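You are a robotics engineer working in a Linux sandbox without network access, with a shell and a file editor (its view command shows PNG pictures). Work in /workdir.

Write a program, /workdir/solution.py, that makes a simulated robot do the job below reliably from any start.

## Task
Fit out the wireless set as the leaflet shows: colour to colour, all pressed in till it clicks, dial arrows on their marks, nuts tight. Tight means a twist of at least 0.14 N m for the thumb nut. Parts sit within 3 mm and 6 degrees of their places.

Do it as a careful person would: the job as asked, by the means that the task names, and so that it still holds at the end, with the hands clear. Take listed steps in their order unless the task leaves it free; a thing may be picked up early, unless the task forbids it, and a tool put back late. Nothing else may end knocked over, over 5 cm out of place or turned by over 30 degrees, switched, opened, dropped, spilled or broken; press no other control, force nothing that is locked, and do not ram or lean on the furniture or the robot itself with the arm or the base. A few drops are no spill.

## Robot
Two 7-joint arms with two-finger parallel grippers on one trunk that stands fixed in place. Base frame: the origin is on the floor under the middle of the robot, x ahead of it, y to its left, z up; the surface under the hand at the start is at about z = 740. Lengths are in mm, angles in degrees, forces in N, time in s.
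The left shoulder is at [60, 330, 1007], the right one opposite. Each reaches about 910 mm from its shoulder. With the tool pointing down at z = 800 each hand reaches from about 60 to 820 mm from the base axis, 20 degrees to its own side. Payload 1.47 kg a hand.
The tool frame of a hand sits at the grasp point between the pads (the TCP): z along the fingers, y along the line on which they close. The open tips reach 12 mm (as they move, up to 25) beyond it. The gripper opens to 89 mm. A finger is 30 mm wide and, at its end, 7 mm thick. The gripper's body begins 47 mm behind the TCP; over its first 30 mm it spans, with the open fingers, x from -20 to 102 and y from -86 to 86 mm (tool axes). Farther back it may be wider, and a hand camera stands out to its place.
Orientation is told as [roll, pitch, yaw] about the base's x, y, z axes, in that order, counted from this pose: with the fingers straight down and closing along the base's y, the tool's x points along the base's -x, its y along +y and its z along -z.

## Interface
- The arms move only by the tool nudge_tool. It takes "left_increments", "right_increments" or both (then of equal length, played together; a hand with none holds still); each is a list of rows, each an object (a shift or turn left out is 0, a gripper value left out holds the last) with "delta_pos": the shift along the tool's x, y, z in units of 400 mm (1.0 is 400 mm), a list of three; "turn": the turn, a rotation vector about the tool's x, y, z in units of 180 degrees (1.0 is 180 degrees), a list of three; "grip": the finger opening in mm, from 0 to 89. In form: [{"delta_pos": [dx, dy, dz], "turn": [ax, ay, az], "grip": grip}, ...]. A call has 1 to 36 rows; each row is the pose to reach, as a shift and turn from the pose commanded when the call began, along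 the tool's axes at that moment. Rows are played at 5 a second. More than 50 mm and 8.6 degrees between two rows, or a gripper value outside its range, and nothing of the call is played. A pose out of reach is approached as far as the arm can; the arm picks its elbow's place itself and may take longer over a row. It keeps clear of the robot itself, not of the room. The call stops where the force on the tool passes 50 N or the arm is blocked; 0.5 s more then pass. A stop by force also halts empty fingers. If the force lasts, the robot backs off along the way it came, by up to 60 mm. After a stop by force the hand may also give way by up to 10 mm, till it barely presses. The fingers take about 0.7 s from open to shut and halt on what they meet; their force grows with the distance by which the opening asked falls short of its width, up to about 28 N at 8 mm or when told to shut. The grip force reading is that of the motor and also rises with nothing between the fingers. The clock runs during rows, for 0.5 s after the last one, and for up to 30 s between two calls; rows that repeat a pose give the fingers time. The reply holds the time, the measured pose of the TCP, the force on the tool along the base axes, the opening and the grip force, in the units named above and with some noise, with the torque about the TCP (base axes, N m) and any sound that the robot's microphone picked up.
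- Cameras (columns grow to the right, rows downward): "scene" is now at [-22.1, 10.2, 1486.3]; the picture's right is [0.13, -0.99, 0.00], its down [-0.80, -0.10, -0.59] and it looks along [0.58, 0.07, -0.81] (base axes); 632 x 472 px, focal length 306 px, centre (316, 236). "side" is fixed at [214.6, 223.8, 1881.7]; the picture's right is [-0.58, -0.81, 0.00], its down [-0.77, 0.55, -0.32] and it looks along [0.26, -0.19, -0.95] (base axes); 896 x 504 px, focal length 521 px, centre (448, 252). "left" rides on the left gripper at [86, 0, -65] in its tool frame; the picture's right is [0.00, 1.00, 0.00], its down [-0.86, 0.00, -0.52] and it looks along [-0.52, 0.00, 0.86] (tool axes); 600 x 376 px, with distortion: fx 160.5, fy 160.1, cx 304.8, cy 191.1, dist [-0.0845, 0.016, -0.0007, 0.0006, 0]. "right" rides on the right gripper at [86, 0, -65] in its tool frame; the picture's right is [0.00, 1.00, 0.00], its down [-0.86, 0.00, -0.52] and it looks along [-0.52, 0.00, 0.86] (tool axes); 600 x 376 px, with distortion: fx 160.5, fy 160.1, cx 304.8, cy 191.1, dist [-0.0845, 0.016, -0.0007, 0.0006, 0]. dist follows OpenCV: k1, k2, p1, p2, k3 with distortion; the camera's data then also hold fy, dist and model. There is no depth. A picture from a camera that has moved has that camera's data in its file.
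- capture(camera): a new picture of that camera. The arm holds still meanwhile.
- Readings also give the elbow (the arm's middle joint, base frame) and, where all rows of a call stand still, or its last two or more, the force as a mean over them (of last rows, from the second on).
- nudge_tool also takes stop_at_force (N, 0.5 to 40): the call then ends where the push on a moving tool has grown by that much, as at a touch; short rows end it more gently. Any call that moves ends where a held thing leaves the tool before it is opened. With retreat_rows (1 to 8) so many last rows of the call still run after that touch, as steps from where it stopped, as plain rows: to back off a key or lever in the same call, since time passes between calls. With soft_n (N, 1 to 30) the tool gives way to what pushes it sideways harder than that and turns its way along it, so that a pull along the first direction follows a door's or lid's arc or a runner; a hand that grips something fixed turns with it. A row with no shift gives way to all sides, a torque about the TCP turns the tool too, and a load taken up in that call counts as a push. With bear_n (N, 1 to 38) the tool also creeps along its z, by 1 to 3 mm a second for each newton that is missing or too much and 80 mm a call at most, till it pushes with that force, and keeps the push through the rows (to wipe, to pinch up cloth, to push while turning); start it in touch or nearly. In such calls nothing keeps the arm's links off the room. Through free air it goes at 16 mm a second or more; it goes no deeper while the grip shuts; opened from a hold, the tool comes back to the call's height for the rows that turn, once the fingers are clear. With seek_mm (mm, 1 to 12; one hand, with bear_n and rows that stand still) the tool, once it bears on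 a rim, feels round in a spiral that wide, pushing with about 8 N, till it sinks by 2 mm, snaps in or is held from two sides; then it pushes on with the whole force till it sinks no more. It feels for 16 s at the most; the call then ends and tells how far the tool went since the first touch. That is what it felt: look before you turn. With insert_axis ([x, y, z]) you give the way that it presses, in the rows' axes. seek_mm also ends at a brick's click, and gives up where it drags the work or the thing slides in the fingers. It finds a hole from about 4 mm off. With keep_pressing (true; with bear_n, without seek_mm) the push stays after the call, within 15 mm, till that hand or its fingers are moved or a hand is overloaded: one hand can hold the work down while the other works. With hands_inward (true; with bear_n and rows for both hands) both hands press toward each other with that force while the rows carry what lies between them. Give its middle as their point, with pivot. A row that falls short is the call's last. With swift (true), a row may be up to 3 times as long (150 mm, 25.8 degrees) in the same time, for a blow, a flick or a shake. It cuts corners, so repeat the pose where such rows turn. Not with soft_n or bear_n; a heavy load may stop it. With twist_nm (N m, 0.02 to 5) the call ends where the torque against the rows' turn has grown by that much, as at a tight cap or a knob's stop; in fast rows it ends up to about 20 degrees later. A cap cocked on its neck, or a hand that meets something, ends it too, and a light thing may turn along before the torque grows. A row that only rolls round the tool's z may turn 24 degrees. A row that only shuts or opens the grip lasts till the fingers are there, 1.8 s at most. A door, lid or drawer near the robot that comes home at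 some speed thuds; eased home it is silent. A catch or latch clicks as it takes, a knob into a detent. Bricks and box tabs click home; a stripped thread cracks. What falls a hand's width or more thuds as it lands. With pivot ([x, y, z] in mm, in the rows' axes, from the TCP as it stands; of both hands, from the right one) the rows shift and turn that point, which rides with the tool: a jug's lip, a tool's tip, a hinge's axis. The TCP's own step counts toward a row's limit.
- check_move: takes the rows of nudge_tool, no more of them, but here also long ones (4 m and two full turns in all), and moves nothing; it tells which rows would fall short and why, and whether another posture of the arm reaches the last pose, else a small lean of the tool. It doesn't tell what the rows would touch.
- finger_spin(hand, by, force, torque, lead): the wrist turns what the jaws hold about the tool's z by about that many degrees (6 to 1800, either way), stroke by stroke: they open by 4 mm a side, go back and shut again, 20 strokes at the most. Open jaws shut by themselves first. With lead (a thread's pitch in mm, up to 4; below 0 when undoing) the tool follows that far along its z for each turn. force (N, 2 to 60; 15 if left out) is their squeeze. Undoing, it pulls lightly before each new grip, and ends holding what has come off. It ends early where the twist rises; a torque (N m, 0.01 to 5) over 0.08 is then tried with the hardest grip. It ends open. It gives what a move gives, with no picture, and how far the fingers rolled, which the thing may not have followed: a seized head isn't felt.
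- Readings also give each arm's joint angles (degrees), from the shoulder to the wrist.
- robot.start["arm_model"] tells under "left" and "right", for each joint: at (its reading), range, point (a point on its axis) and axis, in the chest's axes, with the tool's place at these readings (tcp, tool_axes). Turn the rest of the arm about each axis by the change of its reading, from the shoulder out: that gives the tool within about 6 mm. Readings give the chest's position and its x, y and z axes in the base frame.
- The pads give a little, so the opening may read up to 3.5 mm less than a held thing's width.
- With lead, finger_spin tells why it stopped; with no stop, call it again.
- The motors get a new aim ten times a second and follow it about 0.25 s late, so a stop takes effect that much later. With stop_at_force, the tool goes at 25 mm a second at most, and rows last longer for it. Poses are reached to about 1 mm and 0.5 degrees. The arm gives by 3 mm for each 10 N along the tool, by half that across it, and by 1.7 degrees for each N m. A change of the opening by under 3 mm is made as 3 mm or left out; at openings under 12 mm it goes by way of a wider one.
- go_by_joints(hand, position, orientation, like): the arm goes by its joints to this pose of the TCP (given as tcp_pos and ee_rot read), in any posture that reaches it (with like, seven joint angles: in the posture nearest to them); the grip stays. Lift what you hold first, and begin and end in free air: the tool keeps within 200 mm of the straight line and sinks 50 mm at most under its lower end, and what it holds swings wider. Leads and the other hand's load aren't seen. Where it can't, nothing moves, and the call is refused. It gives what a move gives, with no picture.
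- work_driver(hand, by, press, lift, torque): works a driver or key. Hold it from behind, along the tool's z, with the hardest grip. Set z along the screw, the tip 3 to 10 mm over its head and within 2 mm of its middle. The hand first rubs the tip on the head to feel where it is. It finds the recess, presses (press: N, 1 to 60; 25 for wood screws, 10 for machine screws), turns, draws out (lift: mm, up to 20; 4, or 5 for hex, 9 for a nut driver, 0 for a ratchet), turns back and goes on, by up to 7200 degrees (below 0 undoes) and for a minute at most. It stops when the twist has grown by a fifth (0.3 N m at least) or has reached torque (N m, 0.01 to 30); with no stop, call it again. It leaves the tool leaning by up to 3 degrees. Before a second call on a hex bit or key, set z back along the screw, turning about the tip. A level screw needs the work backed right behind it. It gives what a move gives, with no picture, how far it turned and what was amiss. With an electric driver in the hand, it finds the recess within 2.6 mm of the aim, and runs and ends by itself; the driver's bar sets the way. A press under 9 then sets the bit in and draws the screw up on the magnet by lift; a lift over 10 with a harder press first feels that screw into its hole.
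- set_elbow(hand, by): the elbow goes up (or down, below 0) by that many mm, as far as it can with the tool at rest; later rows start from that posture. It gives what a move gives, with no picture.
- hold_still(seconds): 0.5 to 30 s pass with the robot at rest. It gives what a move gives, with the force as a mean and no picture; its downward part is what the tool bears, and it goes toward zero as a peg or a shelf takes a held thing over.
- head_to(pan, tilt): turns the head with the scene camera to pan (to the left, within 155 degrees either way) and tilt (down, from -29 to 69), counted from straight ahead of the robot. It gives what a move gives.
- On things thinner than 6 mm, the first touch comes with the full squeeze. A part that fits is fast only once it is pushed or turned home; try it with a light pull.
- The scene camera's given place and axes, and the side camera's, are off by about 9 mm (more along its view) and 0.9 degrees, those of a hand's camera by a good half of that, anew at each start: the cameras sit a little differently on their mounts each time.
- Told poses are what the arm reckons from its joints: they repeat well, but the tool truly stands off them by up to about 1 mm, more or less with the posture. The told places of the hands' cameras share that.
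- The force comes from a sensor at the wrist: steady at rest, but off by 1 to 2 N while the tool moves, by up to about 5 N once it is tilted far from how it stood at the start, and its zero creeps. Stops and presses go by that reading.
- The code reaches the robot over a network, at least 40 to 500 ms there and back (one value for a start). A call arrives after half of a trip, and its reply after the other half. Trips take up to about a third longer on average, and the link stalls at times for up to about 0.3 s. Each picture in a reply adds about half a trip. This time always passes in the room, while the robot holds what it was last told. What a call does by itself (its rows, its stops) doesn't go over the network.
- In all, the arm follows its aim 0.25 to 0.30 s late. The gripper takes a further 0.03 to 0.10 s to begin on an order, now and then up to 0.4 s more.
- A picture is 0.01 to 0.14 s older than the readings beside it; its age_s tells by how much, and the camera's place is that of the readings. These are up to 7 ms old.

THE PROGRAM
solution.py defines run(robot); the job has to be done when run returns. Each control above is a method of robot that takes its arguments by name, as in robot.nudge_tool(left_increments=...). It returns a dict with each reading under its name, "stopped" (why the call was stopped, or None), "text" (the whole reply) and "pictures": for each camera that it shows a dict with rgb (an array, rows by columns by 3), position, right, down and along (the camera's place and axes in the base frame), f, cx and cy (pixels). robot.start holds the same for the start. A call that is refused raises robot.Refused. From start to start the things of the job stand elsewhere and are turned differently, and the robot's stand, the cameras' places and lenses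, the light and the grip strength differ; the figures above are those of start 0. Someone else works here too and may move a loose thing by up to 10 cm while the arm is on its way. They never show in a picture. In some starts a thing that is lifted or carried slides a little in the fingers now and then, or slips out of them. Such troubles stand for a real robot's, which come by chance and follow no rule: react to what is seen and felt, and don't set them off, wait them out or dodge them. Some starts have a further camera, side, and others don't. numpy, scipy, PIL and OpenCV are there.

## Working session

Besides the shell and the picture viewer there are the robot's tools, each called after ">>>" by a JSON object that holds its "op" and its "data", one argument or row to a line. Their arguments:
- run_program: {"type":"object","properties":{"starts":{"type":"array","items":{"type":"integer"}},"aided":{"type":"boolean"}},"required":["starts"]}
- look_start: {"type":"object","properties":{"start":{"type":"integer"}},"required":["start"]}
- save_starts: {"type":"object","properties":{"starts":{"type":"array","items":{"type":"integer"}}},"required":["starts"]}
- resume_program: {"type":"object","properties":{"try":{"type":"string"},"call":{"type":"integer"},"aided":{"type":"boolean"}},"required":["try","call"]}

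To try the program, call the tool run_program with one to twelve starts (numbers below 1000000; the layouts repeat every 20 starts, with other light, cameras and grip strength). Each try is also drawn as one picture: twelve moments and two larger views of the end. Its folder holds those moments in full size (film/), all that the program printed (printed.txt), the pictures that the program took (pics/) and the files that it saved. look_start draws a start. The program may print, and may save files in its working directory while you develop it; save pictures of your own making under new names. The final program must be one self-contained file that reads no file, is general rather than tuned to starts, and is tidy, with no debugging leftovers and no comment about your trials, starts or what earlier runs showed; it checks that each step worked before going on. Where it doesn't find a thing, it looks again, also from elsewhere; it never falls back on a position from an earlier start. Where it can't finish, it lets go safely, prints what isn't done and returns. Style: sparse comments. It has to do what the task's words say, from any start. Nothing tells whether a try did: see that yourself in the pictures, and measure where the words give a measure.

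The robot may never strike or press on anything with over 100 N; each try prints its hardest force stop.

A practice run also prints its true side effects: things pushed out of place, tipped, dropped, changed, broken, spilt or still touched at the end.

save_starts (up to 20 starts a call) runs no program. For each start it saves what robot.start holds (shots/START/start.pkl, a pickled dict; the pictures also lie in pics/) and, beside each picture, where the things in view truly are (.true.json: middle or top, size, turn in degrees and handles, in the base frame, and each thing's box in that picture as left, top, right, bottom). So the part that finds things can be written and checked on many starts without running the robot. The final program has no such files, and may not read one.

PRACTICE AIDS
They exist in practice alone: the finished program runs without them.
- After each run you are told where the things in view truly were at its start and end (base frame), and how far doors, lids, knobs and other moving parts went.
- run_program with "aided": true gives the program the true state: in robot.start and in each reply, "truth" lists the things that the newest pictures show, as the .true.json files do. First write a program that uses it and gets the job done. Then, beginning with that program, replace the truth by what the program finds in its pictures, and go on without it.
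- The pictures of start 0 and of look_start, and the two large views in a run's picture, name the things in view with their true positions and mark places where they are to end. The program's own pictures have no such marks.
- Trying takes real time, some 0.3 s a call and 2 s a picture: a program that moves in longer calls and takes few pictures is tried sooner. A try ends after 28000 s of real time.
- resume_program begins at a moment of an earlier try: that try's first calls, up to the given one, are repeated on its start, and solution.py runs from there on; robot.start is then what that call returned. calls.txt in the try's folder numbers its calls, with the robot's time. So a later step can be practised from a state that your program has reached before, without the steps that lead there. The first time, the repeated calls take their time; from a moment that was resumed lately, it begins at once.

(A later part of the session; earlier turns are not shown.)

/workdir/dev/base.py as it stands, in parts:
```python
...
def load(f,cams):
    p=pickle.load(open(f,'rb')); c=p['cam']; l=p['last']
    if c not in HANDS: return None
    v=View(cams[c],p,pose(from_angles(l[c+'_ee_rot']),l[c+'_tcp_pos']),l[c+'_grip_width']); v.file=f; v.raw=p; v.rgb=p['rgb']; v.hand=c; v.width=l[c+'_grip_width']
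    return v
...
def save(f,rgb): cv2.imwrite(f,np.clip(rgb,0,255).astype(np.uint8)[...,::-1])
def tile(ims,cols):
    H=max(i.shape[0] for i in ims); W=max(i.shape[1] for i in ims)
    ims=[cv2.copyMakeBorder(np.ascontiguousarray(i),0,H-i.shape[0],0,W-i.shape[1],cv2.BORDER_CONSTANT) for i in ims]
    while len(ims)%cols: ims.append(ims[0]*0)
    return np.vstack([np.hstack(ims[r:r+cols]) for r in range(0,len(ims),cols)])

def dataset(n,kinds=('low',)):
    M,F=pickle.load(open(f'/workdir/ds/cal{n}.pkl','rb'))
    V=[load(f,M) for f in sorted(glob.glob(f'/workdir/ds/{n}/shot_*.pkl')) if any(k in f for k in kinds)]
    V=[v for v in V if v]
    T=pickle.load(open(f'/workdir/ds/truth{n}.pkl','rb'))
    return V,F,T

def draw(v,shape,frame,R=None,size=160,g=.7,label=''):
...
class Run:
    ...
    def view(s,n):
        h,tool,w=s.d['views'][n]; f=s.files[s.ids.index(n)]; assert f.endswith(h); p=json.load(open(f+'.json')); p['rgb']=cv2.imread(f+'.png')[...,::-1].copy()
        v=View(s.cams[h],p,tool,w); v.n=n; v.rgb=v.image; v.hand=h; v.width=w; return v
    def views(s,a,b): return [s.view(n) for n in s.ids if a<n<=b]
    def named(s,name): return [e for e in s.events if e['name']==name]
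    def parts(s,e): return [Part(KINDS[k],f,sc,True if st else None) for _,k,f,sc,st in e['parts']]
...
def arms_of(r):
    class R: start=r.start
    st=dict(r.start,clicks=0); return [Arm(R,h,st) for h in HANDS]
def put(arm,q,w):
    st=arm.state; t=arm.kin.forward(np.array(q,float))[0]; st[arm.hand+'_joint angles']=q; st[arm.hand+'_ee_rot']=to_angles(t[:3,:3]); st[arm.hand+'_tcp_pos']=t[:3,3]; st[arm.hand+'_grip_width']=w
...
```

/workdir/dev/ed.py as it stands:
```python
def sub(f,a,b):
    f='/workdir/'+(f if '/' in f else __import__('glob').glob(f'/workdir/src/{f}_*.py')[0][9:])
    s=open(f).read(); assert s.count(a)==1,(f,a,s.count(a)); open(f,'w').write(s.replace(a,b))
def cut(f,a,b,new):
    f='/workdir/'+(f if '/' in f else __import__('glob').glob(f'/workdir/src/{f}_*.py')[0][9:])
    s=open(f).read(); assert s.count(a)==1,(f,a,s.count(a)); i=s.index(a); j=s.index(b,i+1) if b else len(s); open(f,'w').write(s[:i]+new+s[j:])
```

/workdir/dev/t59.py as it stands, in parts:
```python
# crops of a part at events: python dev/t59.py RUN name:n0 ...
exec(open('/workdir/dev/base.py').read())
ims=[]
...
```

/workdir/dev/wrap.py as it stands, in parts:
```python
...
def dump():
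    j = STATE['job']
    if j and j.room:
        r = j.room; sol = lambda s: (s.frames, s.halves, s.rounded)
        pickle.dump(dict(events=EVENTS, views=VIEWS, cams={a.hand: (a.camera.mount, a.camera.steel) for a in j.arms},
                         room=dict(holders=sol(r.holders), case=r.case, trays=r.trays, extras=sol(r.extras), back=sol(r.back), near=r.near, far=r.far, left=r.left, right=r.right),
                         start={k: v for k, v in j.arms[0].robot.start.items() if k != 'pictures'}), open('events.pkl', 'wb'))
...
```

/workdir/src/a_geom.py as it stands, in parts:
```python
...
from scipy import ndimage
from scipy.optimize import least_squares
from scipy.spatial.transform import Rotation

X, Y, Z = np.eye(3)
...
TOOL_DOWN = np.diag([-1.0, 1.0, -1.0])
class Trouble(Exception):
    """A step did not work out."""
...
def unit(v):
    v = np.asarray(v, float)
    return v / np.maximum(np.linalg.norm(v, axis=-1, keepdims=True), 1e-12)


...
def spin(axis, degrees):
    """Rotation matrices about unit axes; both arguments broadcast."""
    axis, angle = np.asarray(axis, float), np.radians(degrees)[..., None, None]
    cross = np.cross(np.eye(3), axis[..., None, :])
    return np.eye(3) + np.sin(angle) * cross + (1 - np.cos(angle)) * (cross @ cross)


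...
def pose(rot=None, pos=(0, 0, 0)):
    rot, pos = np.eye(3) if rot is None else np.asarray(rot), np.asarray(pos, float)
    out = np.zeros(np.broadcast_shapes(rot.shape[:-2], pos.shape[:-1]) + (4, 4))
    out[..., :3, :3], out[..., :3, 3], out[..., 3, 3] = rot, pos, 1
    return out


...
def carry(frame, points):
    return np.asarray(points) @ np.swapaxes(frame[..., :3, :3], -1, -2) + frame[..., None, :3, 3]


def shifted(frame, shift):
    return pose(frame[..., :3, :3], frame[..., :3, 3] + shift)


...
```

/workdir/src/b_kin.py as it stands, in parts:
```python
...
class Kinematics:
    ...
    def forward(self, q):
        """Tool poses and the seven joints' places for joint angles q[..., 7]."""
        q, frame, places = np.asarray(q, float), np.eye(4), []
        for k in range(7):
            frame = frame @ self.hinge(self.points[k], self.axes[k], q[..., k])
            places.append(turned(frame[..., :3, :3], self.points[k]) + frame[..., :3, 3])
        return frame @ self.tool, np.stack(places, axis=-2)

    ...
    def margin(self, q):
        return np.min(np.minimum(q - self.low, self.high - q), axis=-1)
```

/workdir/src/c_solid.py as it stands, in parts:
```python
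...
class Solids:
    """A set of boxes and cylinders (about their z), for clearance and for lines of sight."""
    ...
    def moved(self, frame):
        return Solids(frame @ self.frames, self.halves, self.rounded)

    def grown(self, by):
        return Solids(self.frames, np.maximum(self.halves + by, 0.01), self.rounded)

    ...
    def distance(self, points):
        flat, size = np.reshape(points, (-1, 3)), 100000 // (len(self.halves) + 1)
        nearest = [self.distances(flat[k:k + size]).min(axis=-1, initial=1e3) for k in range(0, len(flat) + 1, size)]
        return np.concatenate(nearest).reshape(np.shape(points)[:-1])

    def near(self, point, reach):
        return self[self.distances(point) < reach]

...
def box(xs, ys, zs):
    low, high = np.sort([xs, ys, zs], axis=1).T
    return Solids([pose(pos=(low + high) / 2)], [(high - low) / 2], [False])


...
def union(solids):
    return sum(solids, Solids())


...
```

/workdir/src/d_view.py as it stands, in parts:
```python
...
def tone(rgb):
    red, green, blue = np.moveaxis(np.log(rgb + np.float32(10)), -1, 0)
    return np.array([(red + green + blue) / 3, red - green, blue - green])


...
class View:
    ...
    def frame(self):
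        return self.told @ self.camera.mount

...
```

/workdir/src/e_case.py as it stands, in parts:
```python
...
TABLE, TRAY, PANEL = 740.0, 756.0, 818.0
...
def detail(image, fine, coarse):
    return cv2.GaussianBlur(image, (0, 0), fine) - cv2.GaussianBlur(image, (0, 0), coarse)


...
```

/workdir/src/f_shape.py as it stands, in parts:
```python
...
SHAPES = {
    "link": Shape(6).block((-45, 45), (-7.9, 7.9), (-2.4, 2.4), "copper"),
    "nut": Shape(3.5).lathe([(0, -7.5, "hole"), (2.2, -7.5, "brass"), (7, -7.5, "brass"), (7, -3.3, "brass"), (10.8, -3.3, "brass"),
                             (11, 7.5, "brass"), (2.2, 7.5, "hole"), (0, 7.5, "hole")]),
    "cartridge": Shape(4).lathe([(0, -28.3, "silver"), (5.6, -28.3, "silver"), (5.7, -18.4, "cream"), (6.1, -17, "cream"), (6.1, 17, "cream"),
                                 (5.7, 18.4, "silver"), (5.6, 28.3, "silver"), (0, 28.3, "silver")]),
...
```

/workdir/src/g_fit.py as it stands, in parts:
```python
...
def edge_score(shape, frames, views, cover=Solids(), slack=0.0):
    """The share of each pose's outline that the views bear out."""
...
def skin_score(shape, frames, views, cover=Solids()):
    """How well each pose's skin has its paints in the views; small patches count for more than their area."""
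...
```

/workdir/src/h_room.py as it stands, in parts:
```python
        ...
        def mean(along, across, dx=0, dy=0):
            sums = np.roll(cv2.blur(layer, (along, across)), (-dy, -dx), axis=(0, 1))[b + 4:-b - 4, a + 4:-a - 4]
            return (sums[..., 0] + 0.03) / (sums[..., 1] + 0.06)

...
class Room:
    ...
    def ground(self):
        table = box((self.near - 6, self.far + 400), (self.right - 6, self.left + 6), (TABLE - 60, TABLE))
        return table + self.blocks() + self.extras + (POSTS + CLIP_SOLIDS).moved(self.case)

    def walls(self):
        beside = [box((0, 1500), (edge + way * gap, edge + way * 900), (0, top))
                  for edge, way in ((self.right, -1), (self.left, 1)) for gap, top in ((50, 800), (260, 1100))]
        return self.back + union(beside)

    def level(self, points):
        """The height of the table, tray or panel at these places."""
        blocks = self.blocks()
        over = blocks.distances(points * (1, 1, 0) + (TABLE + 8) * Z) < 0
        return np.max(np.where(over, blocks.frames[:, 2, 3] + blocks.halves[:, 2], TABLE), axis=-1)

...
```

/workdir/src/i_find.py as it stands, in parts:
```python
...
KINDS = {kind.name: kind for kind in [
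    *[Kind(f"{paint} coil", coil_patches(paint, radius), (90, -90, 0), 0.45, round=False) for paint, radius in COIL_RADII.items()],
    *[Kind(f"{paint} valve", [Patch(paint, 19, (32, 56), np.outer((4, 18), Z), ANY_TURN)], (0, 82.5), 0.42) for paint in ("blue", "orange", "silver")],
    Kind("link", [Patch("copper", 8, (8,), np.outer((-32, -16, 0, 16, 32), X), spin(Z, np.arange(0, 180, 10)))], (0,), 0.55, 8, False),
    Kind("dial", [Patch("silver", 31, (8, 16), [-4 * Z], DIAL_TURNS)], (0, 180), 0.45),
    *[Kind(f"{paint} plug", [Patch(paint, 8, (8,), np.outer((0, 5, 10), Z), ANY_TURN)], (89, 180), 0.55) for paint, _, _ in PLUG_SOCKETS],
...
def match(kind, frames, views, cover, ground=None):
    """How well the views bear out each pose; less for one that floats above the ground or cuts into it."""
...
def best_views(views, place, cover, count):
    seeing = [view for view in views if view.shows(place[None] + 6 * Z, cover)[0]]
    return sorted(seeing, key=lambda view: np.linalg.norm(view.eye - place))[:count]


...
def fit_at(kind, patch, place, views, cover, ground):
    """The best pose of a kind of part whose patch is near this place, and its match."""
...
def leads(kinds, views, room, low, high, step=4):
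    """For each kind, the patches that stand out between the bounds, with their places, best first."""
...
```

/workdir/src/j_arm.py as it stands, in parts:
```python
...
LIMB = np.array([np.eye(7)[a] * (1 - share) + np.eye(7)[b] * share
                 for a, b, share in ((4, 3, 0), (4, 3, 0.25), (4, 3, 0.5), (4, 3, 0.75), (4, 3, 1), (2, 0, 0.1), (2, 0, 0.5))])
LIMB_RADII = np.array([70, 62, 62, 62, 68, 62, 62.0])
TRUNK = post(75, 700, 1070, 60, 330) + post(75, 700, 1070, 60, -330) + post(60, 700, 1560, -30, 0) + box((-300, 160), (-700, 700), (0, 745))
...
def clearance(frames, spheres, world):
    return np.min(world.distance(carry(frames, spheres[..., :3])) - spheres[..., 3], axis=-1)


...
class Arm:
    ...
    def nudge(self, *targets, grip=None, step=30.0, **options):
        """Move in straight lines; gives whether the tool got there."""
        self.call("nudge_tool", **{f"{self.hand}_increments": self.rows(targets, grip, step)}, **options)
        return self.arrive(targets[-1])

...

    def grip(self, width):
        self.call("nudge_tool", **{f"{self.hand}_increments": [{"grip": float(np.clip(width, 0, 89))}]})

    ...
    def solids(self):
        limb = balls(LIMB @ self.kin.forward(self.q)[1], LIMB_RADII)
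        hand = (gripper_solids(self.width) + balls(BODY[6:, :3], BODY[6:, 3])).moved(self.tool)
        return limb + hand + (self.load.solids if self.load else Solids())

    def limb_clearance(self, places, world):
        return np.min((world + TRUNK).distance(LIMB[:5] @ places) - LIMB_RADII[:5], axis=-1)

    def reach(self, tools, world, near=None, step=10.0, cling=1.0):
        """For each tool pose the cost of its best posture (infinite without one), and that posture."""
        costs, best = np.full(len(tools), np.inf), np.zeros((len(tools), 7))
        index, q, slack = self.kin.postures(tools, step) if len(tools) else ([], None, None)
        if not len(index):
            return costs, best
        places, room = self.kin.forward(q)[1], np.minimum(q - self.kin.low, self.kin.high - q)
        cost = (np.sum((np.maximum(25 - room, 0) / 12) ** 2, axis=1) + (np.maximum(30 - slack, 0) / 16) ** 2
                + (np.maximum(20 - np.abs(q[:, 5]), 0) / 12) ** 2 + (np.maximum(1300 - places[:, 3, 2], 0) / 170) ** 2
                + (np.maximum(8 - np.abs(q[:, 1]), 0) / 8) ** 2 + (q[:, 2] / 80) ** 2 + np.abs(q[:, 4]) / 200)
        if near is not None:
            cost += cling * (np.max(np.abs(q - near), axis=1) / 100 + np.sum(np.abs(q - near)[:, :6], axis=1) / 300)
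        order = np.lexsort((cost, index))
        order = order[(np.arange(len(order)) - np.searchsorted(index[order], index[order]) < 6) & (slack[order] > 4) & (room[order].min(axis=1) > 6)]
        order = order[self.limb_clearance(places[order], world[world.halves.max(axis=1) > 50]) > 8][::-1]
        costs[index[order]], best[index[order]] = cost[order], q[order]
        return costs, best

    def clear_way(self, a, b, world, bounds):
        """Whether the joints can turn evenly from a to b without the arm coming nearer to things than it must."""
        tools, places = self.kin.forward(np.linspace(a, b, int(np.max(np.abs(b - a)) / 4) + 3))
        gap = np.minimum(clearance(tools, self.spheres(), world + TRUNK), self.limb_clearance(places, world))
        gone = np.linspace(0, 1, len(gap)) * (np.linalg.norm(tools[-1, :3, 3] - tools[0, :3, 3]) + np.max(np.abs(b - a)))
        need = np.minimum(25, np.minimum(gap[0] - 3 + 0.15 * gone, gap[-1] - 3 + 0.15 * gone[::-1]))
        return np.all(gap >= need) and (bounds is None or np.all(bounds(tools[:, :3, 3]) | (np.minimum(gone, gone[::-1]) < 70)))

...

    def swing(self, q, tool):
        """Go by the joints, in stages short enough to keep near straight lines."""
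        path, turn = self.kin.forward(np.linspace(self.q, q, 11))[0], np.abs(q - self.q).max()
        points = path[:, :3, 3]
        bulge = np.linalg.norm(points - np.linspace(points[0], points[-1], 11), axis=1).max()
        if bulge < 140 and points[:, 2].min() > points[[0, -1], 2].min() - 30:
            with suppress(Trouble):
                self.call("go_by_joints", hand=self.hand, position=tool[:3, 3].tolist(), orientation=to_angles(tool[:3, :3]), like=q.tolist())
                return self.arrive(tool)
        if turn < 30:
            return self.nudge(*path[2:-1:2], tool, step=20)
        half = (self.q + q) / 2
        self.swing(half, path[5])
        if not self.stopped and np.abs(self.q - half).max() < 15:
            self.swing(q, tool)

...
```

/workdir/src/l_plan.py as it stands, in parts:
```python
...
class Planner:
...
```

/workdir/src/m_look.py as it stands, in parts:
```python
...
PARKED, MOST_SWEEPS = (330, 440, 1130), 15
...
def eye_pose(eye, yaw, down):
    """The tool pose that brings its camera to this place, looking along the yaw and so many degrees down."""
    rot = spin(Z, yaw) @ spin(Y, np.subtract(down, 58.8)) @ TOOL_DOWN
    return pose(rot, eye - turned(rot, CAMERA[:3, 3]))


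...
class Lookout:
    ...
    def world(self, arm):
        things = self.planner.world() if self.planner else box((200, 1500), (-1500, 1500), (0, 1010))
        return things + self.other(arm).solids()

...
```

```bash
cd /workdir; cat > /tmp/e1.py <<'EOF'
exec(open('/workdir/dev/ed.py').read())
sub('a', "from scipy.optimize import least_squares\n", "from scipy.optimize import least_squares\nfrom scipy.sparse.csgraph import dijkstra\n")
cut('h', "    def walls(self):", "    def level(self", '''    def walls(self):
        beside = [box((start, 1500), (edge + way * gap, edge + way * 900), (0, top)) for edge, way in ((self.right, -1), (self.left, 1))
                  for start, gap, top in ((0, 5, 835), (0, 260, 1100), (self.far + 20, 40, 1050))]
        return self.back + union(beside)

''')
sub('j', "+ (np.maximum(30 - slack, 0) / 16) ** 2\n", "+ (np.maximum(30 - slack, 0) / 16) ** 2 + (np.maximum(slack - 390, 0) / 45) ** 2\n")
cut('j', "    def clear_way(self", "    def swing(self", '''    def room_at(self, q, world):
        """The tool's places in these postures, and how far the arm keeps from things and from itself."""
        tools, places = self.kin.forward(q)
        spheres = self.spheres()
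        points = carry(tools, spheres[:, :3])
        own = np.linalg.norm(points[:, :, None] - (LIMB[3:] @ places)[:, None], axis=-1) - LIMB_RADII[3:]
        hand = np.minimum((world + TRUNK).distance(points), own.min(axis=-1) + 20) - spheres[:, 3]
        return tools[:, :3, 3], np.minimum(hand.min(axis=-1), self.limb_clearance(places, world))

    def way_cost(self, a, b, world, bounds):
        """What it costs to turn the joints evenly from a to b; infinite if the arm comes nearer to things than it must."""
        turn = np.abs(b - a).max()
        points, gap = self.room_at(np.linspace(a, b, int(turn / 4) + 3), world)
        gone = np.linspace(0, 1, len(gap)) * (np.linalg.norm(points[-1] - points[0]) + turn)
        need = np.minimum(np.clip(turn / 3, 25, 45), np.minimum(gap[0] - 3 + 0.2 * gone, gap[-1] - 3 + 0.2 * gone[::-1]))
        outside = 0 if bounds is None else np.sum(~bounds(points) & (np.minimum(gone, gone[::-1]) > 70))
        return turn + 40 + 30 * outside if np.all(gap >= need) else np.inf

    def stations(self, start, goal, world, spare):
        """Postures by which a way may pass: above its ends, high over the table, and so many more at random."""
        dice, found = np.random.default_rng(spare), []
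        for q, tool in zip((start, goal), self.kin.forward([start, goal])[0]):
            inward = unit((np.array([480, self.side * 100, 0]) - tool[:3, 3]) * (1, 1, 0))
            lifts = shifted(tool, np.array([(up * Z + aside * inward) for up in (0, 50, 110, 190, 280) for aside in (0, 60, 140)])[1:])
            found += [self.reach(lifts, world, q, 4.0, 3.0)]
        high = pose(spin(Z, np.arange(0, 360, 45))[:, None] @ TOOL_DOWN, [(430, self.side * y, 1080) for y in (0, 180, 360)])
        found += [self.reach(high.reshape(-1, 4, 4), world, (start + goal) / 2)]
        anywhere = start + dice.uniform(0, 1, (spare, 1)).round(1) * (goal - start) + dice.normal(0, 25, (spare, 7))
        postures = np.concatenate([q[np.isfinite(cost)] for cost, q in found] + [anywhere[self.kin.margin(anywhere) > 8]])
        points, gap = self.room_at(postures, world)
        return postures[(gap > 20) & (points[:, 2] < 1250)]

    def find_way(self, goal, world, bounds):
        """The postures along the cheapest clear way to the goal; a stretch is checked only once a way needs it."""
        start = self.q
        if self.way_cost(start, goal, world, bounds) <= np.abs(goal - start).max() + 40:
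            return [goal]
        for spare in (0, 200):
            nodes = [start, goal, *self.stations(start, goal, world, spare)]
            costs, known = np.abs(np.array(nodes)[:, None] - nodes).max(axis=-1) + 40, set()
            while len(known) < 200 + 3 * spare:
                before, way = dijkstra(costs, indices=1, return_predecessors=True)[1], [0]
                while way[-1] not in (1, -9999):
                    way.append(before[way[-1]])
                if way[-1] != 1:
                    break
                unknown = [pair for pair in zip(way, way[1:]) if pair not in known]
                if not unknown:
                    return [nodes[k] for k in way[1:]]
                for a, b in sorted(unknown, key=min):
                    costs[a, b] = costs[b, a] = self.way_cost(nodes[a], nodes[b], world, bounds)
                    known.add((a, b))
                    if np.isinf(costs[a, b]):
                        break
        raise Trouble("no clear way")

''')
sub('j', '''    def grip(self, width):''', '''    def push(self, depth, force):
        """Press straight down till the force has grown by so much, and ease off."""
        deep = shifted(self.aim, -depth * Z)
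        self.nudge(deep, stop_at_force=force, step=1.35)
        if not self.stopped:
            self.aim = deep
            self.nudge(self.tool, step=5)

    def grip(self, width):''')
EOF
python /tmp/e1.py; grep -n "no clear way" runs/010*/log.txt | awk -F: '{print $1}' | sort | uniq -c; cat dev/t36.py; cat all35.sh; cat dev/t35.py
```

```text
     12 runs/010_start301/log.txt
     23 runs/010_start303/log.txt
     60 runs/010_start308/log.txt
     41 runs/010_start309/log.txt
      5 runs/010_start311/log.txt
     94 runs/010_start313/log.txt
      7 runs/010_start314/log.txt
     11 runs/010_start316/log.txt
     23 runs/010_start317/log.txt
     14 runs/010_start318/log.txt
exec(open('dev/t35.py').read().split('for n in map')[0])
ims=[]
for arg in sys.argv[1:]:
    n,name=arg.split(':'); n=int(n); V,F,T=dataset(n)
    room,found=pickle.load(open(f'ds/found{n}.pkl','rb')); r=Fake(n); state=dict(r.start); arms=[Arm(r,h,state) for h in HANDS]
    parts=[Part(KINDS[k],f,s) for k,f,s in found]; P=Planner(room,arms,parts); seats=leaflet()
    for p,s in zip(parts,seats):
        if p.kind.name==name:
            w=P.world(p); tk=p.kind.grasps.judge(levelled(p.kind,p.frame),w,arms)
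            if np.isinf(tk.min()) or not any(q.kind is p.kind for q in parts[parts.index(p)+1:]): break
        p.frame=room.case@s.frame; p.seat=s
    gv=p.kind.grasps.judge(room.case@s.frame,w,arms,65,38)
    print(arg,p.frame[:3,3],'tilt %.0f'%angle_between(p.frame[:3,2],Z),'take',tk.min((1,2)),'give',gv.min((1,2)),'score %.2f'%p.score)
    G=level_grid(pose(spin(Z,-90),p.frame[:3,3]*[1,1,0]),130,130,p.frame[2,3]+3,1)[::-1]
    v=best_views(V,p.frame[:3,3],w.grown(-1),1); im=255*(v[0].sample(v[0].project(G))/255)**.7 if v else np.zeros(G.shape)
    for z,c in ((748,(255,0,0)),(800,(0,255,255))):
        d=w.distance(G*[1,1,0]+z*Z); im[(d<0)&(d>-1)]=c
    d=p.solids.distance(G*[1,1,0]+p.frame[2,3]*Z); im[(d<0)&(d>-1)]=(0,255,0)
    im=np.ascontiguousarray(im); cv2.putText(im,arg,(2,11),0,.4,(255,0,255),1); ims.append(im)
save('v/a.png',tile(ims,6))
export OMP_NUM_THREADS=1
(python dev/t35.py 0 1 2 3 4 5 6 7 8 9 > /tmp/a.txt 2>&1 & python dev/t35.py 10 11 12 13 14 15 16 17 18 19 > /tmp/b.txt 2>&1; wait; cat /tmp/a.txt /tmp/b.txt | tr -d "'")
exec(open('dev/base.py').read())
class Fake:
    def __init__(s,n): s.start=pickle.load(open(f'shots/{n}/start.pkl','rb'))
def desc(part,m):
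    if np.isinf(m.cost): return 'NONE'
    t=[f"{g.arm.hand[0]}{angle_between((f@g.frame)[:3,2],-Z):.0f}" for g,f in zip((m.grips[0],m.grips[-1]),(part.frame,m.target))]
    return f"{t[0]}{'>' if len(m.grips)==1 else '=>'}{t[1]}{'' if m.seat else 'R'}:{m.cost:.0f}"
for n in map(int,sys.argv[1:]):
    room,found=pickle.load(open(f'ds/found{n}.pkl','rb')); r=Fake(n); state=dict(r.start); arms=[Arm(r,h,state) for h in HANDS]
    parts=[Part(KINDS[k],f,s) for k,f,s in found]; P=Planner(room,arms,parts); out=[]; t0=time.time()
    for seat in leaflet():
        c=[p for p in parts if p.kind is seat.kind and not p.seat and p.frame is not None]
        if not c: continue
        worst=0; p=c[0]; o=seat.kind.name.replace(' ','')[:4] if ' ' not in seat.kind.name else seat.kind.name[0]+seat.kind.sort[:2]; o+=' '
        for it in range(3):
            m=P.route(p,seat,p.kind.sort!='valve' or p.frame[2,2]>.98); o+=desc(p,m)+','; worst=max(worst,m.cost)
            if np.isinf(m.cost):
                w=P.in_the_way(p); o+=f'way{[x.kind.name for x in w]}'
                if not w: break
                m=P.put_aside(w[0],p.frame[:3,3]); o+=desc(w[0],m)+','
                if np.isfinite(m.cost): w[0].frame=m.target
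                continue
            p.frame=m.target
            if m.seat: break
        p.frame=room.case@seat.frame; p.seat=seat
        if 'NONE' in o or worst>8.5: out.append(o.strip(','))
    print(n,'%.0fs'%(time.time()-t0),'; '.join(out),flush=True)
```

```bash
cd /workdir; cat > dev/t60.py <<'EOF'
exec(open('/workdir/dev/base.py').read())
r=Run(sys.argv[1]); arms=arms_of(r); e=r.named('advance')[0]; parts=r.parts(e); P=Planner(r.room,arms,parts); rng=np.random.default_rng(1)
for arm,other in (arms,arms[::-1]):
    t=pose(spin(Z,np.arange(0,360,30))@TOOL_DOWN,np.multiply(PARKED,(1,other.side,1))); c,q=other.reach(t,Solids()); put(other,q[c.argmin()],89)
    w=P.world()+other.solids(); Q=[]
    for p in parts:
        if p.frame is None: continue
        yaw,down,dist=rng.uniform((0,35,100),(360,75,190),(40,3)).T
        tools=eye_pose(p.frame[:3,3]-(spin(Z,yaw)@spin(Y,down)@X)*dist[:,None],yaw+rng.uniform(-35,35,40),down)
        tools=tools[clearance(tools,arm.spheres(),w+TRUNK)>15]; c,q=arm.reach(tools,w); Q+=list(q[c<8][:6])
    Q=np.array(Q); st=[]
    for k in range(60):
        a,b=Q[rng.integers(len(Q),size=2)]; put(arm,a,89); t=time.process_time()
        try: way=arm.find_way(b,w,None); st.append((len(way),time.process_time()-t,np.abs(np.diff([a]+way,axis=0)).max(1).sum()-np.abs(a-b).max()))
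        except Trouble: print('fail',a.round(),b.round(),'%.0fs'%(time.process_time()-t),arm.room_at(np.array([a,b]),w)[1])
    st=np.array(st); print(arm.hand,len(Q),np.bincount(st[:,0].astype(int)),'cpu',st[:,1].mean().round(2),st[:,1].max().round(1),'extra',st[:,2].mean().round(),st[:,2].max().round())
EOF
export OMP_NUM_THREADS=1; python dev/t60.py 313 & python dev/t60.py 308; wait
```

```text
left 77 [ 0  5 49  6] cpu 0.2 2.4 extra 22.0 260.0
fail [ 15.  57. -12.  46.   9.  80. 150.] [  -2.   28.   -3.  104.   12.   49. -100.] 2s [48.11 22.13]
fail [  -2.   28.   -3.  104.   12.   49. -100.] [  49.   26.    4.  105.  -12.   48. -100.] 1s [22.13 47.38]
fail [ 16.  27.  -4.  99. -10.  70. -30.] [  -2.   28.   -3.  104.   12.   49. -100.] 2s [60.05 22.13]
fail [  -2.   28.   -3.  104.   12.   49. -100.] [ 50.  49.   9.  79.  20.  45. 100.] 1s [22.13 24.84]
right 66 [ 0  4 47  5] cpu 0.11 0.5 extra 9.0 62.0
fail [ -13.   30.   50.  120.  146.  -43. -140.] [ -30.   26.   -7.  106. -150.  -53. -110.] 2s [24.53 57.89]
left 76 [ 0  9 36 14] cpu 0.28 2.2 extra 15.0 93.0
right 72 [ 0  4 51  5] cpu 0.14 0.8 extra 11.0 87.0
```

```bash
cd /workdir; cat > /tmp/t.py <<'EOF'
exec(open('/workdir/dev/base.py').read())
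for run,k,a,b in (('313',1,[-2,28,-3,104,12,49,-100],[49,26,4,105,-12,48,-100]),('308',0,[-13,30,50,120,146,-43,-140],[-30,26,-7,106,-150,-53,-110])):
    r=Run(run); arms=arms_of(r); e=r.named('advance')[0]; parts=r.parts(e); P=Planner(r.room,arms,parts)
    arm,other=arms[k],arms[1-k]; a,b=np.array(a,float),np.array(b,float)
    t=pose(spin(Z,np.arange(0,360,30))@TOOL_DOWN,np.multiply(PARKED,(1,other.side,1))); c,q=other.reach(t,Solids()); put(other,q[c.argmin()],89)
    w=P.world()+other.solids(); put(arm,a,89)
    S=arm.stations(a,b,w,0); print(len(S))
    for q in (a,b):
        tool,pl=arm.kin.forward(q); sp=arm.spheres(); d=(w+TRUNK).distance(carry(tool,sp[:,:3]))-sp[:,3]
        print(tool[:3,3],tool[:3,2],'hand',d.min(),d.argmin(),'limb',(w+TRUNK).distance(LIMB[:5]@pl)-LIMB_RADII[:5], 'ok',sum(np.isfinite(arm.way_cost(q,s,w,None)) for s in S))
    print(np.c_[S[:8],arm.room_at(S[:8],w)[0],arm.room_at(S[:8],w)[1]].round())
    print(arm.room_at(np.linspace(a,S[0],8),w)[1])
EOF
python /tmp/t.py
```

```text
52
[ 624.32 -351.85  823.16] [ 0.    0.13 -0.99] hand 15.544891357421875 3 limb [165.13 215.29 213.74 163.57 134.83] ok 14
[422.32 107.06 837.52] [ 0.12 -0.05 -0.99] hand 43.901676177978516 3 limb [233.37 218.49 180.79 159.8  135.84] ok 32
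[[   0.   23.    1.  113.   10.   45.  -94.  594. -300.  823.   27.]
 [   6.   17.    3.  121.   10.   41.  -86.  555. -230.  823.   44.]
 [  -4.   24.   -1.  102.   10.   55.  -98.  624. -352.  873.   29.]
 [   5.   18.   -4.  110.   11.   52.  -94.  594. -300.  873.   50.]
 [  12.   12.   -3.  119.   11.   48.  -86.  555. -230.  873.   78.]
 [   1.   20.   -7.   97.   11.   64.  -98.  624. -352.  933.   86.]
 [  -6.   14.    7.  106.    7.   60.  -90.  594. -300.  933.   99.]
 [  -6.    8.   15.  114.    7.   57.  -82.  555. -230.  933.  116.]]
[15.54 21.36 14.5  10.49 12.54 17.14 21.9  26.96]
48
[395.41 170.63 797.1 ] [ 0.03 -0.02 -1.  ] hand 24.096099853515625 6 limb [152.09 223.88 170.97 139.66 135.1 ] ok 0
[454.85 479.43 855.68] [ 0.2  -0.29 -0.94] hand 54.794097900390625 0 limb [172.93 230.62 207.49 160.21 135.78] ok 38
[[ -18.   25.   55.  117.  152.  -49. -146.  395.  171.  847.   30.]
 [ -26.   22.   64.  113.  157.  -57. -150.  395.  171.  907.   81.]
 [ -11.   32.   55.   98.  151.  -63. -146.  441.  132.  907.   67.]
 [   8.   45.   41.   71.  151.  -72. -150.  503.   81.  907.   62.]
 [ -38.   25.   83.  105.  153.  -71. -146.  395.  171.  987.   95.]
 [ -11.   28.   57.   89.  155.  -74. -150.  441.  132.  987.   95.]
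 [  12.   44.   39.   58.  154.  -84. -154.  503.   81.  987.   98.]
 [ -35.   23.   83.   91.  157.  -85. -150.  395.  171. 1077.   98.]]
[24.1  23.61 23.29 23.14 23.14 23.5  25.67 29.53]
```

```bash
cd /workdir; cat > /tmp/e1.py <<'EOF'
exec(open('/workdir/dev/ed.py').read())
cut('j', "    def way_cost(self", "    def stations(self", '''    def way_cost(self, a, b, world, bounds):
        """What it costs to turn the joints evenly from a to b: more for passing near things, infinite for coming too near."""
        turn = np.abs(b - a).max()
        points, gap = self.room_at(np.linspace(a, b, int(turn / 4) + 3), world)
        gone = np.linspace(0, 1, len(gap)) * (np.linalg.norm(points[-1] - points[0]) + turn)
        need, wish = (np.minimum(most, np.minimum(gap[0] + rate * gone, gap[-1] + rate * gone[::-1]) - 3) for most, rate in ((16, 0.1), (45, 0.25)))
        outside = 0 if bounds is None else np.sum(~bounds(points) & (np.minimum(gone, gone[::-1]) > 70))
        return turn + 40 + np.maximum(wish - gap, 0).sum() + 30 * outside if np.all(gap >= need) else np.inf

''')
sub('j', "<= np.abs(goal - start).max() + 40:", "< np.abs(goal - start).max() + 80:")
sub('j', '''                    break
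                unknown''', '''                    break
                unknown''')
EOF
python /tmp/e1.py; export OMP_NUM_THREADS=1; python dev/t60.py 313 & python dev/t60.py 308; wait;  python dev/t60.py 311 & python dev/t60.py 317; wait
```

```text
left 77 [ 0  4 52  4] cpu 0.13 0.6 extra 15.0 98.0
right 66 [ 0  4 53  3] cpu 0.1 0.4 extra 10.0 62.0
left 76 [ 0 10 39 11] cpu 0.21 1.1 extra 15.0 83.0
right 72 [ 0  3 54  3] cpu 0.13 0.5 extra 12.0 87.0
left 67 [ 0  3 52  5] cpu 0.13 0.5 extra 10.0 46.0
right 69 [ 0  7 48  5] cpu 0.08 0.3 extra 10.0 52.0
left 82 [ 0  7 39 14] cpu 0.17 0.7 extra 15.0 58.0
right 60 [ 0 12 46  2] cpu 0.07 0.4 extra 6.0 52.0
```

```bash
cd /workdir; cat dev/t59.py; python - <<'EOF'
exec(open('/workdir/dev/base.py').read())
S={}
for d in sorted(glob.glob('/workdir/runs/010_*')):
    if d.endswith('303'): continue
    r=Run(d[-3:]); out=[]
    for e in r.named('size_up'):
        if 'after' not in e: continue
        _,k,f,s,_=e['after'][0]; S.setdefault(k,[]).append(s)
        if k=='silver valve': out.append(f"{e['n0']}:{s:.2f}{'u' if f[2,2]>.9 else 'l'}{'' if e['result'] else '!'}")
    print(d[-3:],*out)
for k,v in S.items(): print(k,KINDS[k].sure,len(v),np.percentile(v,[0,10,25,50,90]))
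EOF
```

```text
# crops of a part at events: python dev/t59.py RUN name:n0 ...
exec(open('/workdir/dev/base.py').read())
ims=[]
for spec in sys.argv[1:]:
    run,name,n=spec.split(':'); r=Run(run); e=[e for e in r.named(name) if e['n1']>=int(n)][0]
    a=e.get('after',e['args'])[0]; a=a[5] if a[0]=='arm' else a
    f=e['result'][0] if name=='fit_hold' else a[2]
    ns=[v[1] for v in e['args'][1] if v[0]=='view']
    row=[draw(r.view(k),SHAPES[a[1]],f,size=200,label=f'{run} v{k} {a[1]}') for k in ns[:5]]
    ims+=row+[row[0]*0]*(5-len(row))
save('/tmp/a.png',tile(ims,5))
301 158:0.38l 158:0.45l 488:0.41l 488:0.43l 708:0.43l 708:0.43l 1245:0.42l 1245:0.35l 1255:0.47l 1255:0.41l 1286:0.38u 1286:0.42l 1343:0.37l 1373:0.41l 1402:0.35u 1410:0.35u
308 416:0.43l 416:0.47l 532:0.42l 532:0.47l! 753:0.28l! 753:0.38l! 1012:0.38l 1243:0.43l 1243:0.38l 1322:0.43l 1322:0.39l 1415:0.43l 1415:0.35l 1438:0.37l 1445:0.36l 1473:0.37u 1479:0.37u 1479:0.36l 1551:0.37l 1580:0.35l 1585:0.39l 1613:0.37u 1619:0.38u
309 410:0.45l 410:0.50l 611:0.49l 611:0.52l 814:0.46l 814:0.50l 1217:0.44l 1217:0.50l 1516:0.50l 1516:0.51l 1591:0.47l 1591:0.48l 1672:0.45l 1672:0.50l 1690:0.40l 1711:0.42l 1721:0.41l 1751:0.38u 1804:0.43l 1845:0.24u! 1851:0.23u! 1913:0.41u 1923:0.41u 2012:0.32l 2018:0.31l 2035:0.29l 2040:0.31l 2058:0.35l 2064:0.33l 2132:0.41l 2159:0.38l 2191:0.37u 2199:0.38u
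311 412:0.55l 412:0.41l 664:0.52l 664:0.48l 739:0.50l 739:0.37l 813:0.56l 813:0.41l 961:0.50l 961:0.46l 1013:0.52l 1013:0.38l 1065:0.55l 1065:0.40l 1075:0.48l 1250:0.46l 1280:0.36u 1286:0.37u 1366:0.40l 1419:0.38l 1472:0.42l 1482:0.39l 1513:0.21u! 1528:0.45l 1556:0.37u 1563:0.37u 1597:0.38u
313 182:0.39l 397:0.49l 397:0.47l 622:0.46l 622:0.40l 840:0.42l 840:0.45l 1275:0.48l 1275:0.46l 1369:0.46l 1369:0.41l 1461:0.41l 1461:0.46l 1586:0.45l 1613:0.40u 1705:0.43l 1732:0.39u
314 498:0.44l 723:0.45l 754:0.31u! 761:0.32u! 777:0.42l 805:0.35l 811:0.36l 837:0.27u! 843:0.22u! 863:0.28u! 869:0.23u! 886:0.42l 915:0.24u! 921:0.28u! 980:0.48l 980:0.18l! 989:0.38l 989:0.51l 1017:0.38u 1023:0.37u 1112:0.45l 1143:0.34u 1149:0.33u
316 472:0.49l 472:0.28u! 685:0.43l 685:0.41l! 889:0.46l 889:0.41l 1341:0.49l 1372:0.38u 1520:0.43l 1530:0.38l 1539:0.40l 1602:0.43l 1630:0.36u 1636:0.39u
317 516:0.44l 516:0.45l 928:0.43l 928:0.50l 978:0.45l 978:0.47l 1032:0.48l 1032:0.44l 1285:0.41l 1285:0.43l 1297:0.43l 1297:0.47l 1309:0.44l 1309:0.40l 1322:0.45l 1322:0.48l 1352:0.37u 1360:0.38u 1360:0.39l 1483:0.38l 1546:0.35l 1550:0.37l 1564:0.17l! 1625:0.43l 1653:0.39u
318 564:0.47l 575:0.46l 589:0.46l 713:0.50l 713:0.54l 841:0.45l 869:0.49l 899:0.39u 988:0.44u
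link 0.55 14 [0.42 0.46 0.5  0.62 0.7 ]
cartridge 0.5 91 [0.44 0.56 0.6  0.67 0.78]
nut 0.55 24 [0.11 0.57 0.59 0.63 0.78]
silver valve 0.42 187 [0.17 0.33 0.37 0.41 0.49]
knob 0.58 65 [0.34 0.4  0.49 0.68 0.8 ]
dial 0.45 60 [0.32 0.45 0.5  0.56 0.63]
red plug 0.55 68 [0.2  0.55 0.63 0.66 0.7 ]
yellow plug 0.55 30 [0.23 0.57 0.61 0.69 0.74]
blue plug 0.55 62 [0.06 0.62 0.69 0.71 0.77]
green coil 0.45 40 [0.49 0.51 0.54 0.56 0.62]
red coil 0.45 52 [0.5  0.53 0.55 0.58 0.63]
cream coil 0.45 84 [0.25 0.3  0.39 0.51 0.67]
blue valve 0.42 56 [0.06 0.37 0.51 0.59 0.65]
orange valve 0.42 131 [0.26 0.37 0.43 0.51 0.56]
```

```bash
cd /workdir; python dev/t59.py 314:size_up:754 314:size_up:1143 309:size_up:2012 308:size_up:1551 314:size_up:837
```

```text
(no output)
```

View /tmp/a.png

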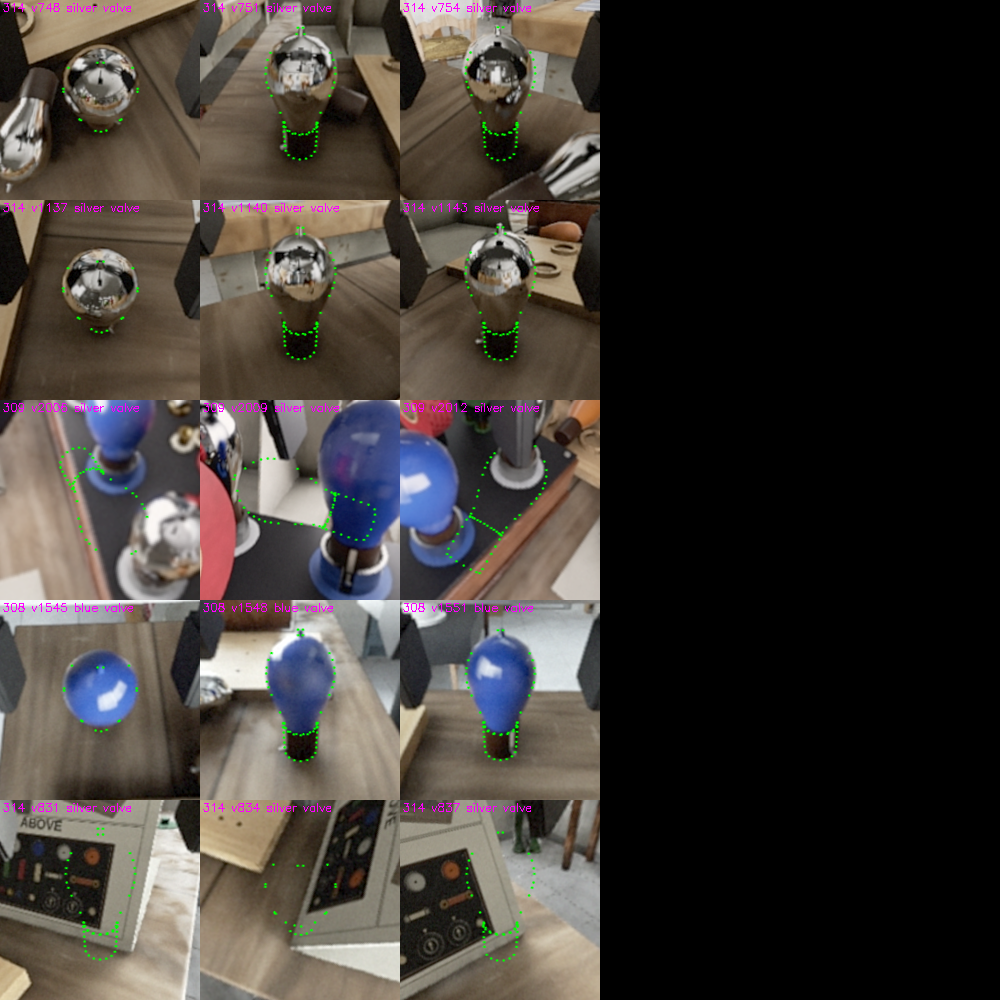

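```bash
cd /workdir; cat all27.sh dev/t27.py; cat > /tmp/t.py <<'EOF'
exec(open('/workdir/dev/base.py').read())
ims=[]
for run,ns in (('314',(751,1140)),('309',(2009,)),('314',(831,))):
    r=Run(run)
    for n in ns:
        v=r.view(n); light=tone(v.image.astype(np.float32))[0]; g=cv2.GaussianBlur(np.abs(detail(light,0.6,1.6)),(0,0),2)
        ims+=[v.image[40:300,130:470],np.dstack([np.clip(g*2500,0,255)]*3).astype(np.uint8)[40:300,130:470]]
r=Run('314'); e=r.named('sweep')[0]
for v in r.views(e['n0'],e['n1'])[13:17:2]:
    light=tone(v.image.astype(np.float32))[0]; g=cv2.GaussianBlur(np.abs(detail(light,0.6,1.6)),(0,0),2)
    ims+=[v.image[40:300,130:470],np.dstack([np.clip(g*2500,0,255)]*3).astype(np.uint8)[40:300,130:470]]
save('/tmp/a.png',tile(ims,4))
EOF
python /tmp/t.py
```

```text
export OMP_NUM_THREADS=1
(python dev/t27.py 0 1 2 3 4 5 6 7 8 9 > /tmp/a.txt 2>&1 & python dev/t27.py 10 11 12 13 14 15 16 17 18 19 > /tmp/b.txt 2>&1; wait; cat /tmp/a.txt /tmp/b.txt | tr -d "'")
exec(open('dev/base.py').read())
ORDER=['link','nut','nut','cartridge','knob','knob','dial','dial','red plug','yellow plug','blue plug','green coil','red coil','cream coil','silver valve','blue valve','silver valve','orange valve']
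for n in map(int,sys.argv[1:]):
    V,F,T=dataset(n,('over','cal','low')); t0=time.time(); low=[v for v in V if 'low' in v.file]
    if os.path.exists(f'ds/R{n}.pkl'): room=pickle.load(open(f'ds/R{n}.pkl','rb'))
    else:
        room=Room(F,np.array([find_tray(V[:4],F,e) for e in (-1,1)])); room.measure(V[:4]+low); pickle.dump(room,open(f'ds/R{n}.pkl','wb'))
    room.measure_back(V[:4]+low,Solids()); t1=time.time(); parts=[Part(KINDS[k]) for k in ORDER]
    find_parts(parts,[],low,room,np.array([room.near-10,room.right-10,0]),np.array([room.far+110,room.left+10,TRAY+1])); t2=time.time()
    room.measure_back(V[:4]+low,union(p.solids for p in parts))
    if "HOLDERS" in globals(): room.holders=union(HOLDERS[p.kind.name].moved(levelled(p.kind,p.frame)) for p in parts if p.frame is not None and p.kind.name in HOLDERS)
    pickle.dump((room,[(p.kind.name,p.frame,p.score) for p in parts]),open(f'ds/found{n}.pkl','wb'))
    fits=pickle.load(open(f'ds/fit{n}.pkl','rb')); out=[f'-{p.kind.name}' for p in parts if p.frame is None]
    for k,f,t in fits:
        c=[p for p in parts if p.kind.name==k and p.frame is not None]
        if not c: continue
        p=min(c,key=lambda p:np.linalg.norm(p.frame[:3,3]-f[:3,3])); e=np.linalg.norm(p.frame[:3,3]-f[:3,3]); tilt=angle_between(p.frame[:3,2],Z)
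        a=angle_between(p.frame[:3,2],f[:3,2]); a=min(a,180-a) if k in('link','cartridge') else a
        if e>2 or a>6: out.append(f'{k} e{e:.0f} a{a:.0f} t{tilt:.0f}/{t["tilt"]} s{p.score:.2f}')
    print(n,'%.0f %.0f'%(t1-t0,t2-t1),out,'low',[(p.kind.name,round(float(p.score),2)) for p in parts if 0<p.score<p.kind.sure*.9],flush=True)
```

View /tmp/a.png

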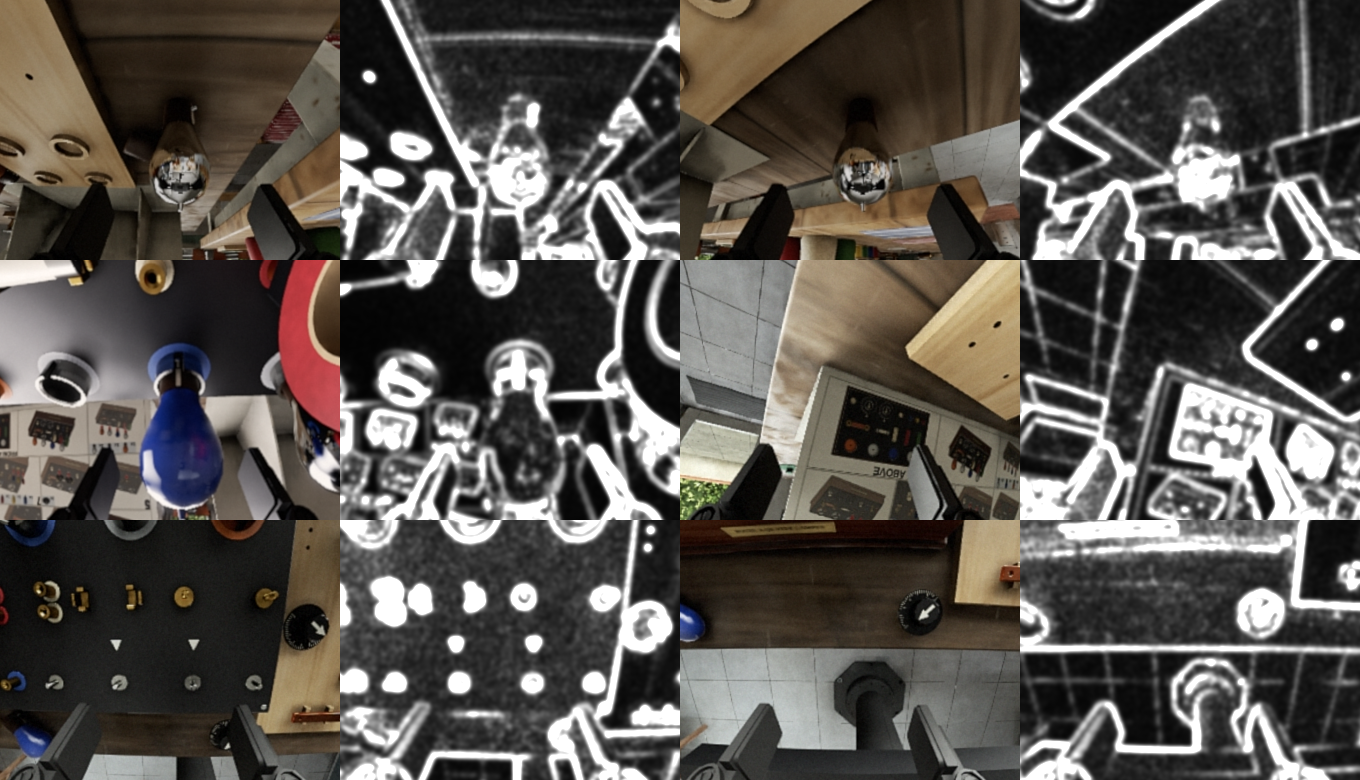

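```bash
cd /workdir; cat > dev/t61.py <<'EOF'
# silver candidates (old scoring) -> ds/silver.pkl
exec(open('/workdir/dev/base.py').read())
out=[]
for n in range(int(sys.argv[1]),20,2):
    V,F,T=dataset(n); room,found=pickle.load(open(f'ds/found{n}.pkl','rb')); kind=KINDS['silver valve']
    others=union(SHAPES[k].solids.moved(f) for k,f,s in found if f is not None and k!='silver valve' and s>KINDS[k].sure*1.05 and k not in('knob','dial'))
    L=leads([kind],V,room,np.array([room.near,room.right,0]),np.array([room.far+70,room.left,PANEL+1]))[kind]; g=room.ground(); fits=[]
    for patch,place in L[:14]:
        if others.distance(place)<2: continue
        f,s=fit_at(kind,patch,place,V,g.grown(-1)+others,g+others)
        if all(np.linalg.norm(f[:3,3]-h[:3,3])>10 for h,_ in fits): fits.append((f,s))
    tr=[f for k,f,s in found if k=='silver valve' and f is not None]
    for f in tr: out.append((n,f,None,True))
    for f,s in fits:
        if all(np.linalg.norm(f[:3,3]-t[:3,3])>45 for t in tr) and s>.15: out.append((n,f,s,False))
pickle.dump(out,open(f'ds/silver{sys.argv[1]}.pkl','wb'))
EOF
export OMP_NUM_THREADS=1; python dev/t61.py 0 & python dev/t61.py 1; wait
cat > dev/t62.py <<'EOF'
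exec(open('/workdir/dev/base.py').read())
C=sorted(pickle.load(open('ds/silver0.pkl','rb'))+pickle.load(open('ds/silver1.pkl','rb')),key=lambda c:c[0]); kind=KINDS['silver valve']; R=[]
for n,G in itertools.groupby(C,key=lambda c:c[0]):
    V,F,T=dataset(n); room,found=pickle.load(open(f'ds/found{n}.pkl','rb')); g=room.ground()
    for _,f,s,t in G:
        cover=g.grown(-1); W=best_views(V,f[:3,3],cover,6)
        R.append((n,t,match(kind,f[None],W,cover,g)[0],edge_score(kind.shape,f[None],W,cover,.3)[0],skin_score(kind.shape,f[None],W,cover)[0],f[2,2]>.9,draw(W[0],kind.shape,f,size=130) if W else np.zeros((130,130,3),np.uint8)))
for t in (True,False):
    A=np.array([r[2:5] for r in R if r[1]==t]); print(t,len(A)); print(np.percentile(A,[0,5,10,25,50,75,90,95,100],axis=0).T)
ims=[]
for r in sorted([r for r in R if r[1]],key=lambda r:r[2])[:10]+sorted([r for r in R if not r[1]],key=lambda r:-r[2])[:10]:
    im=r[6]; cv2.putText(im,f'{r[0]} {r[2]:.2f}',(2,11),0,.4,(255,0,255),1); ims.append(im)
save('/tmp/a.png',tile(ims,10))
EOF
python dev/t62.py
```

```text
True 39
[[0.34 0.38 0.39 0.41 0.44 0.49 0.51 0.53 0.55]
 [0.2  0.22 0.24 0.26 0.29 0.34 0.36 0.37 0.39]
 [0.56 0.59 0.62 0.65 0.67 0.73 0.76 0.78 0.96]]
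False 207
[[0.   0.15 0.19 0.22 0.26 0.3  0.34 0.37 0.61]
 [0.   0.08 0.09 0.11 0.13 0.16 0.19 0.22 0.4 ]
 [0.   0.32 0.36 0.44 0.53 0.6  0.68 0.72 0.95]]
```

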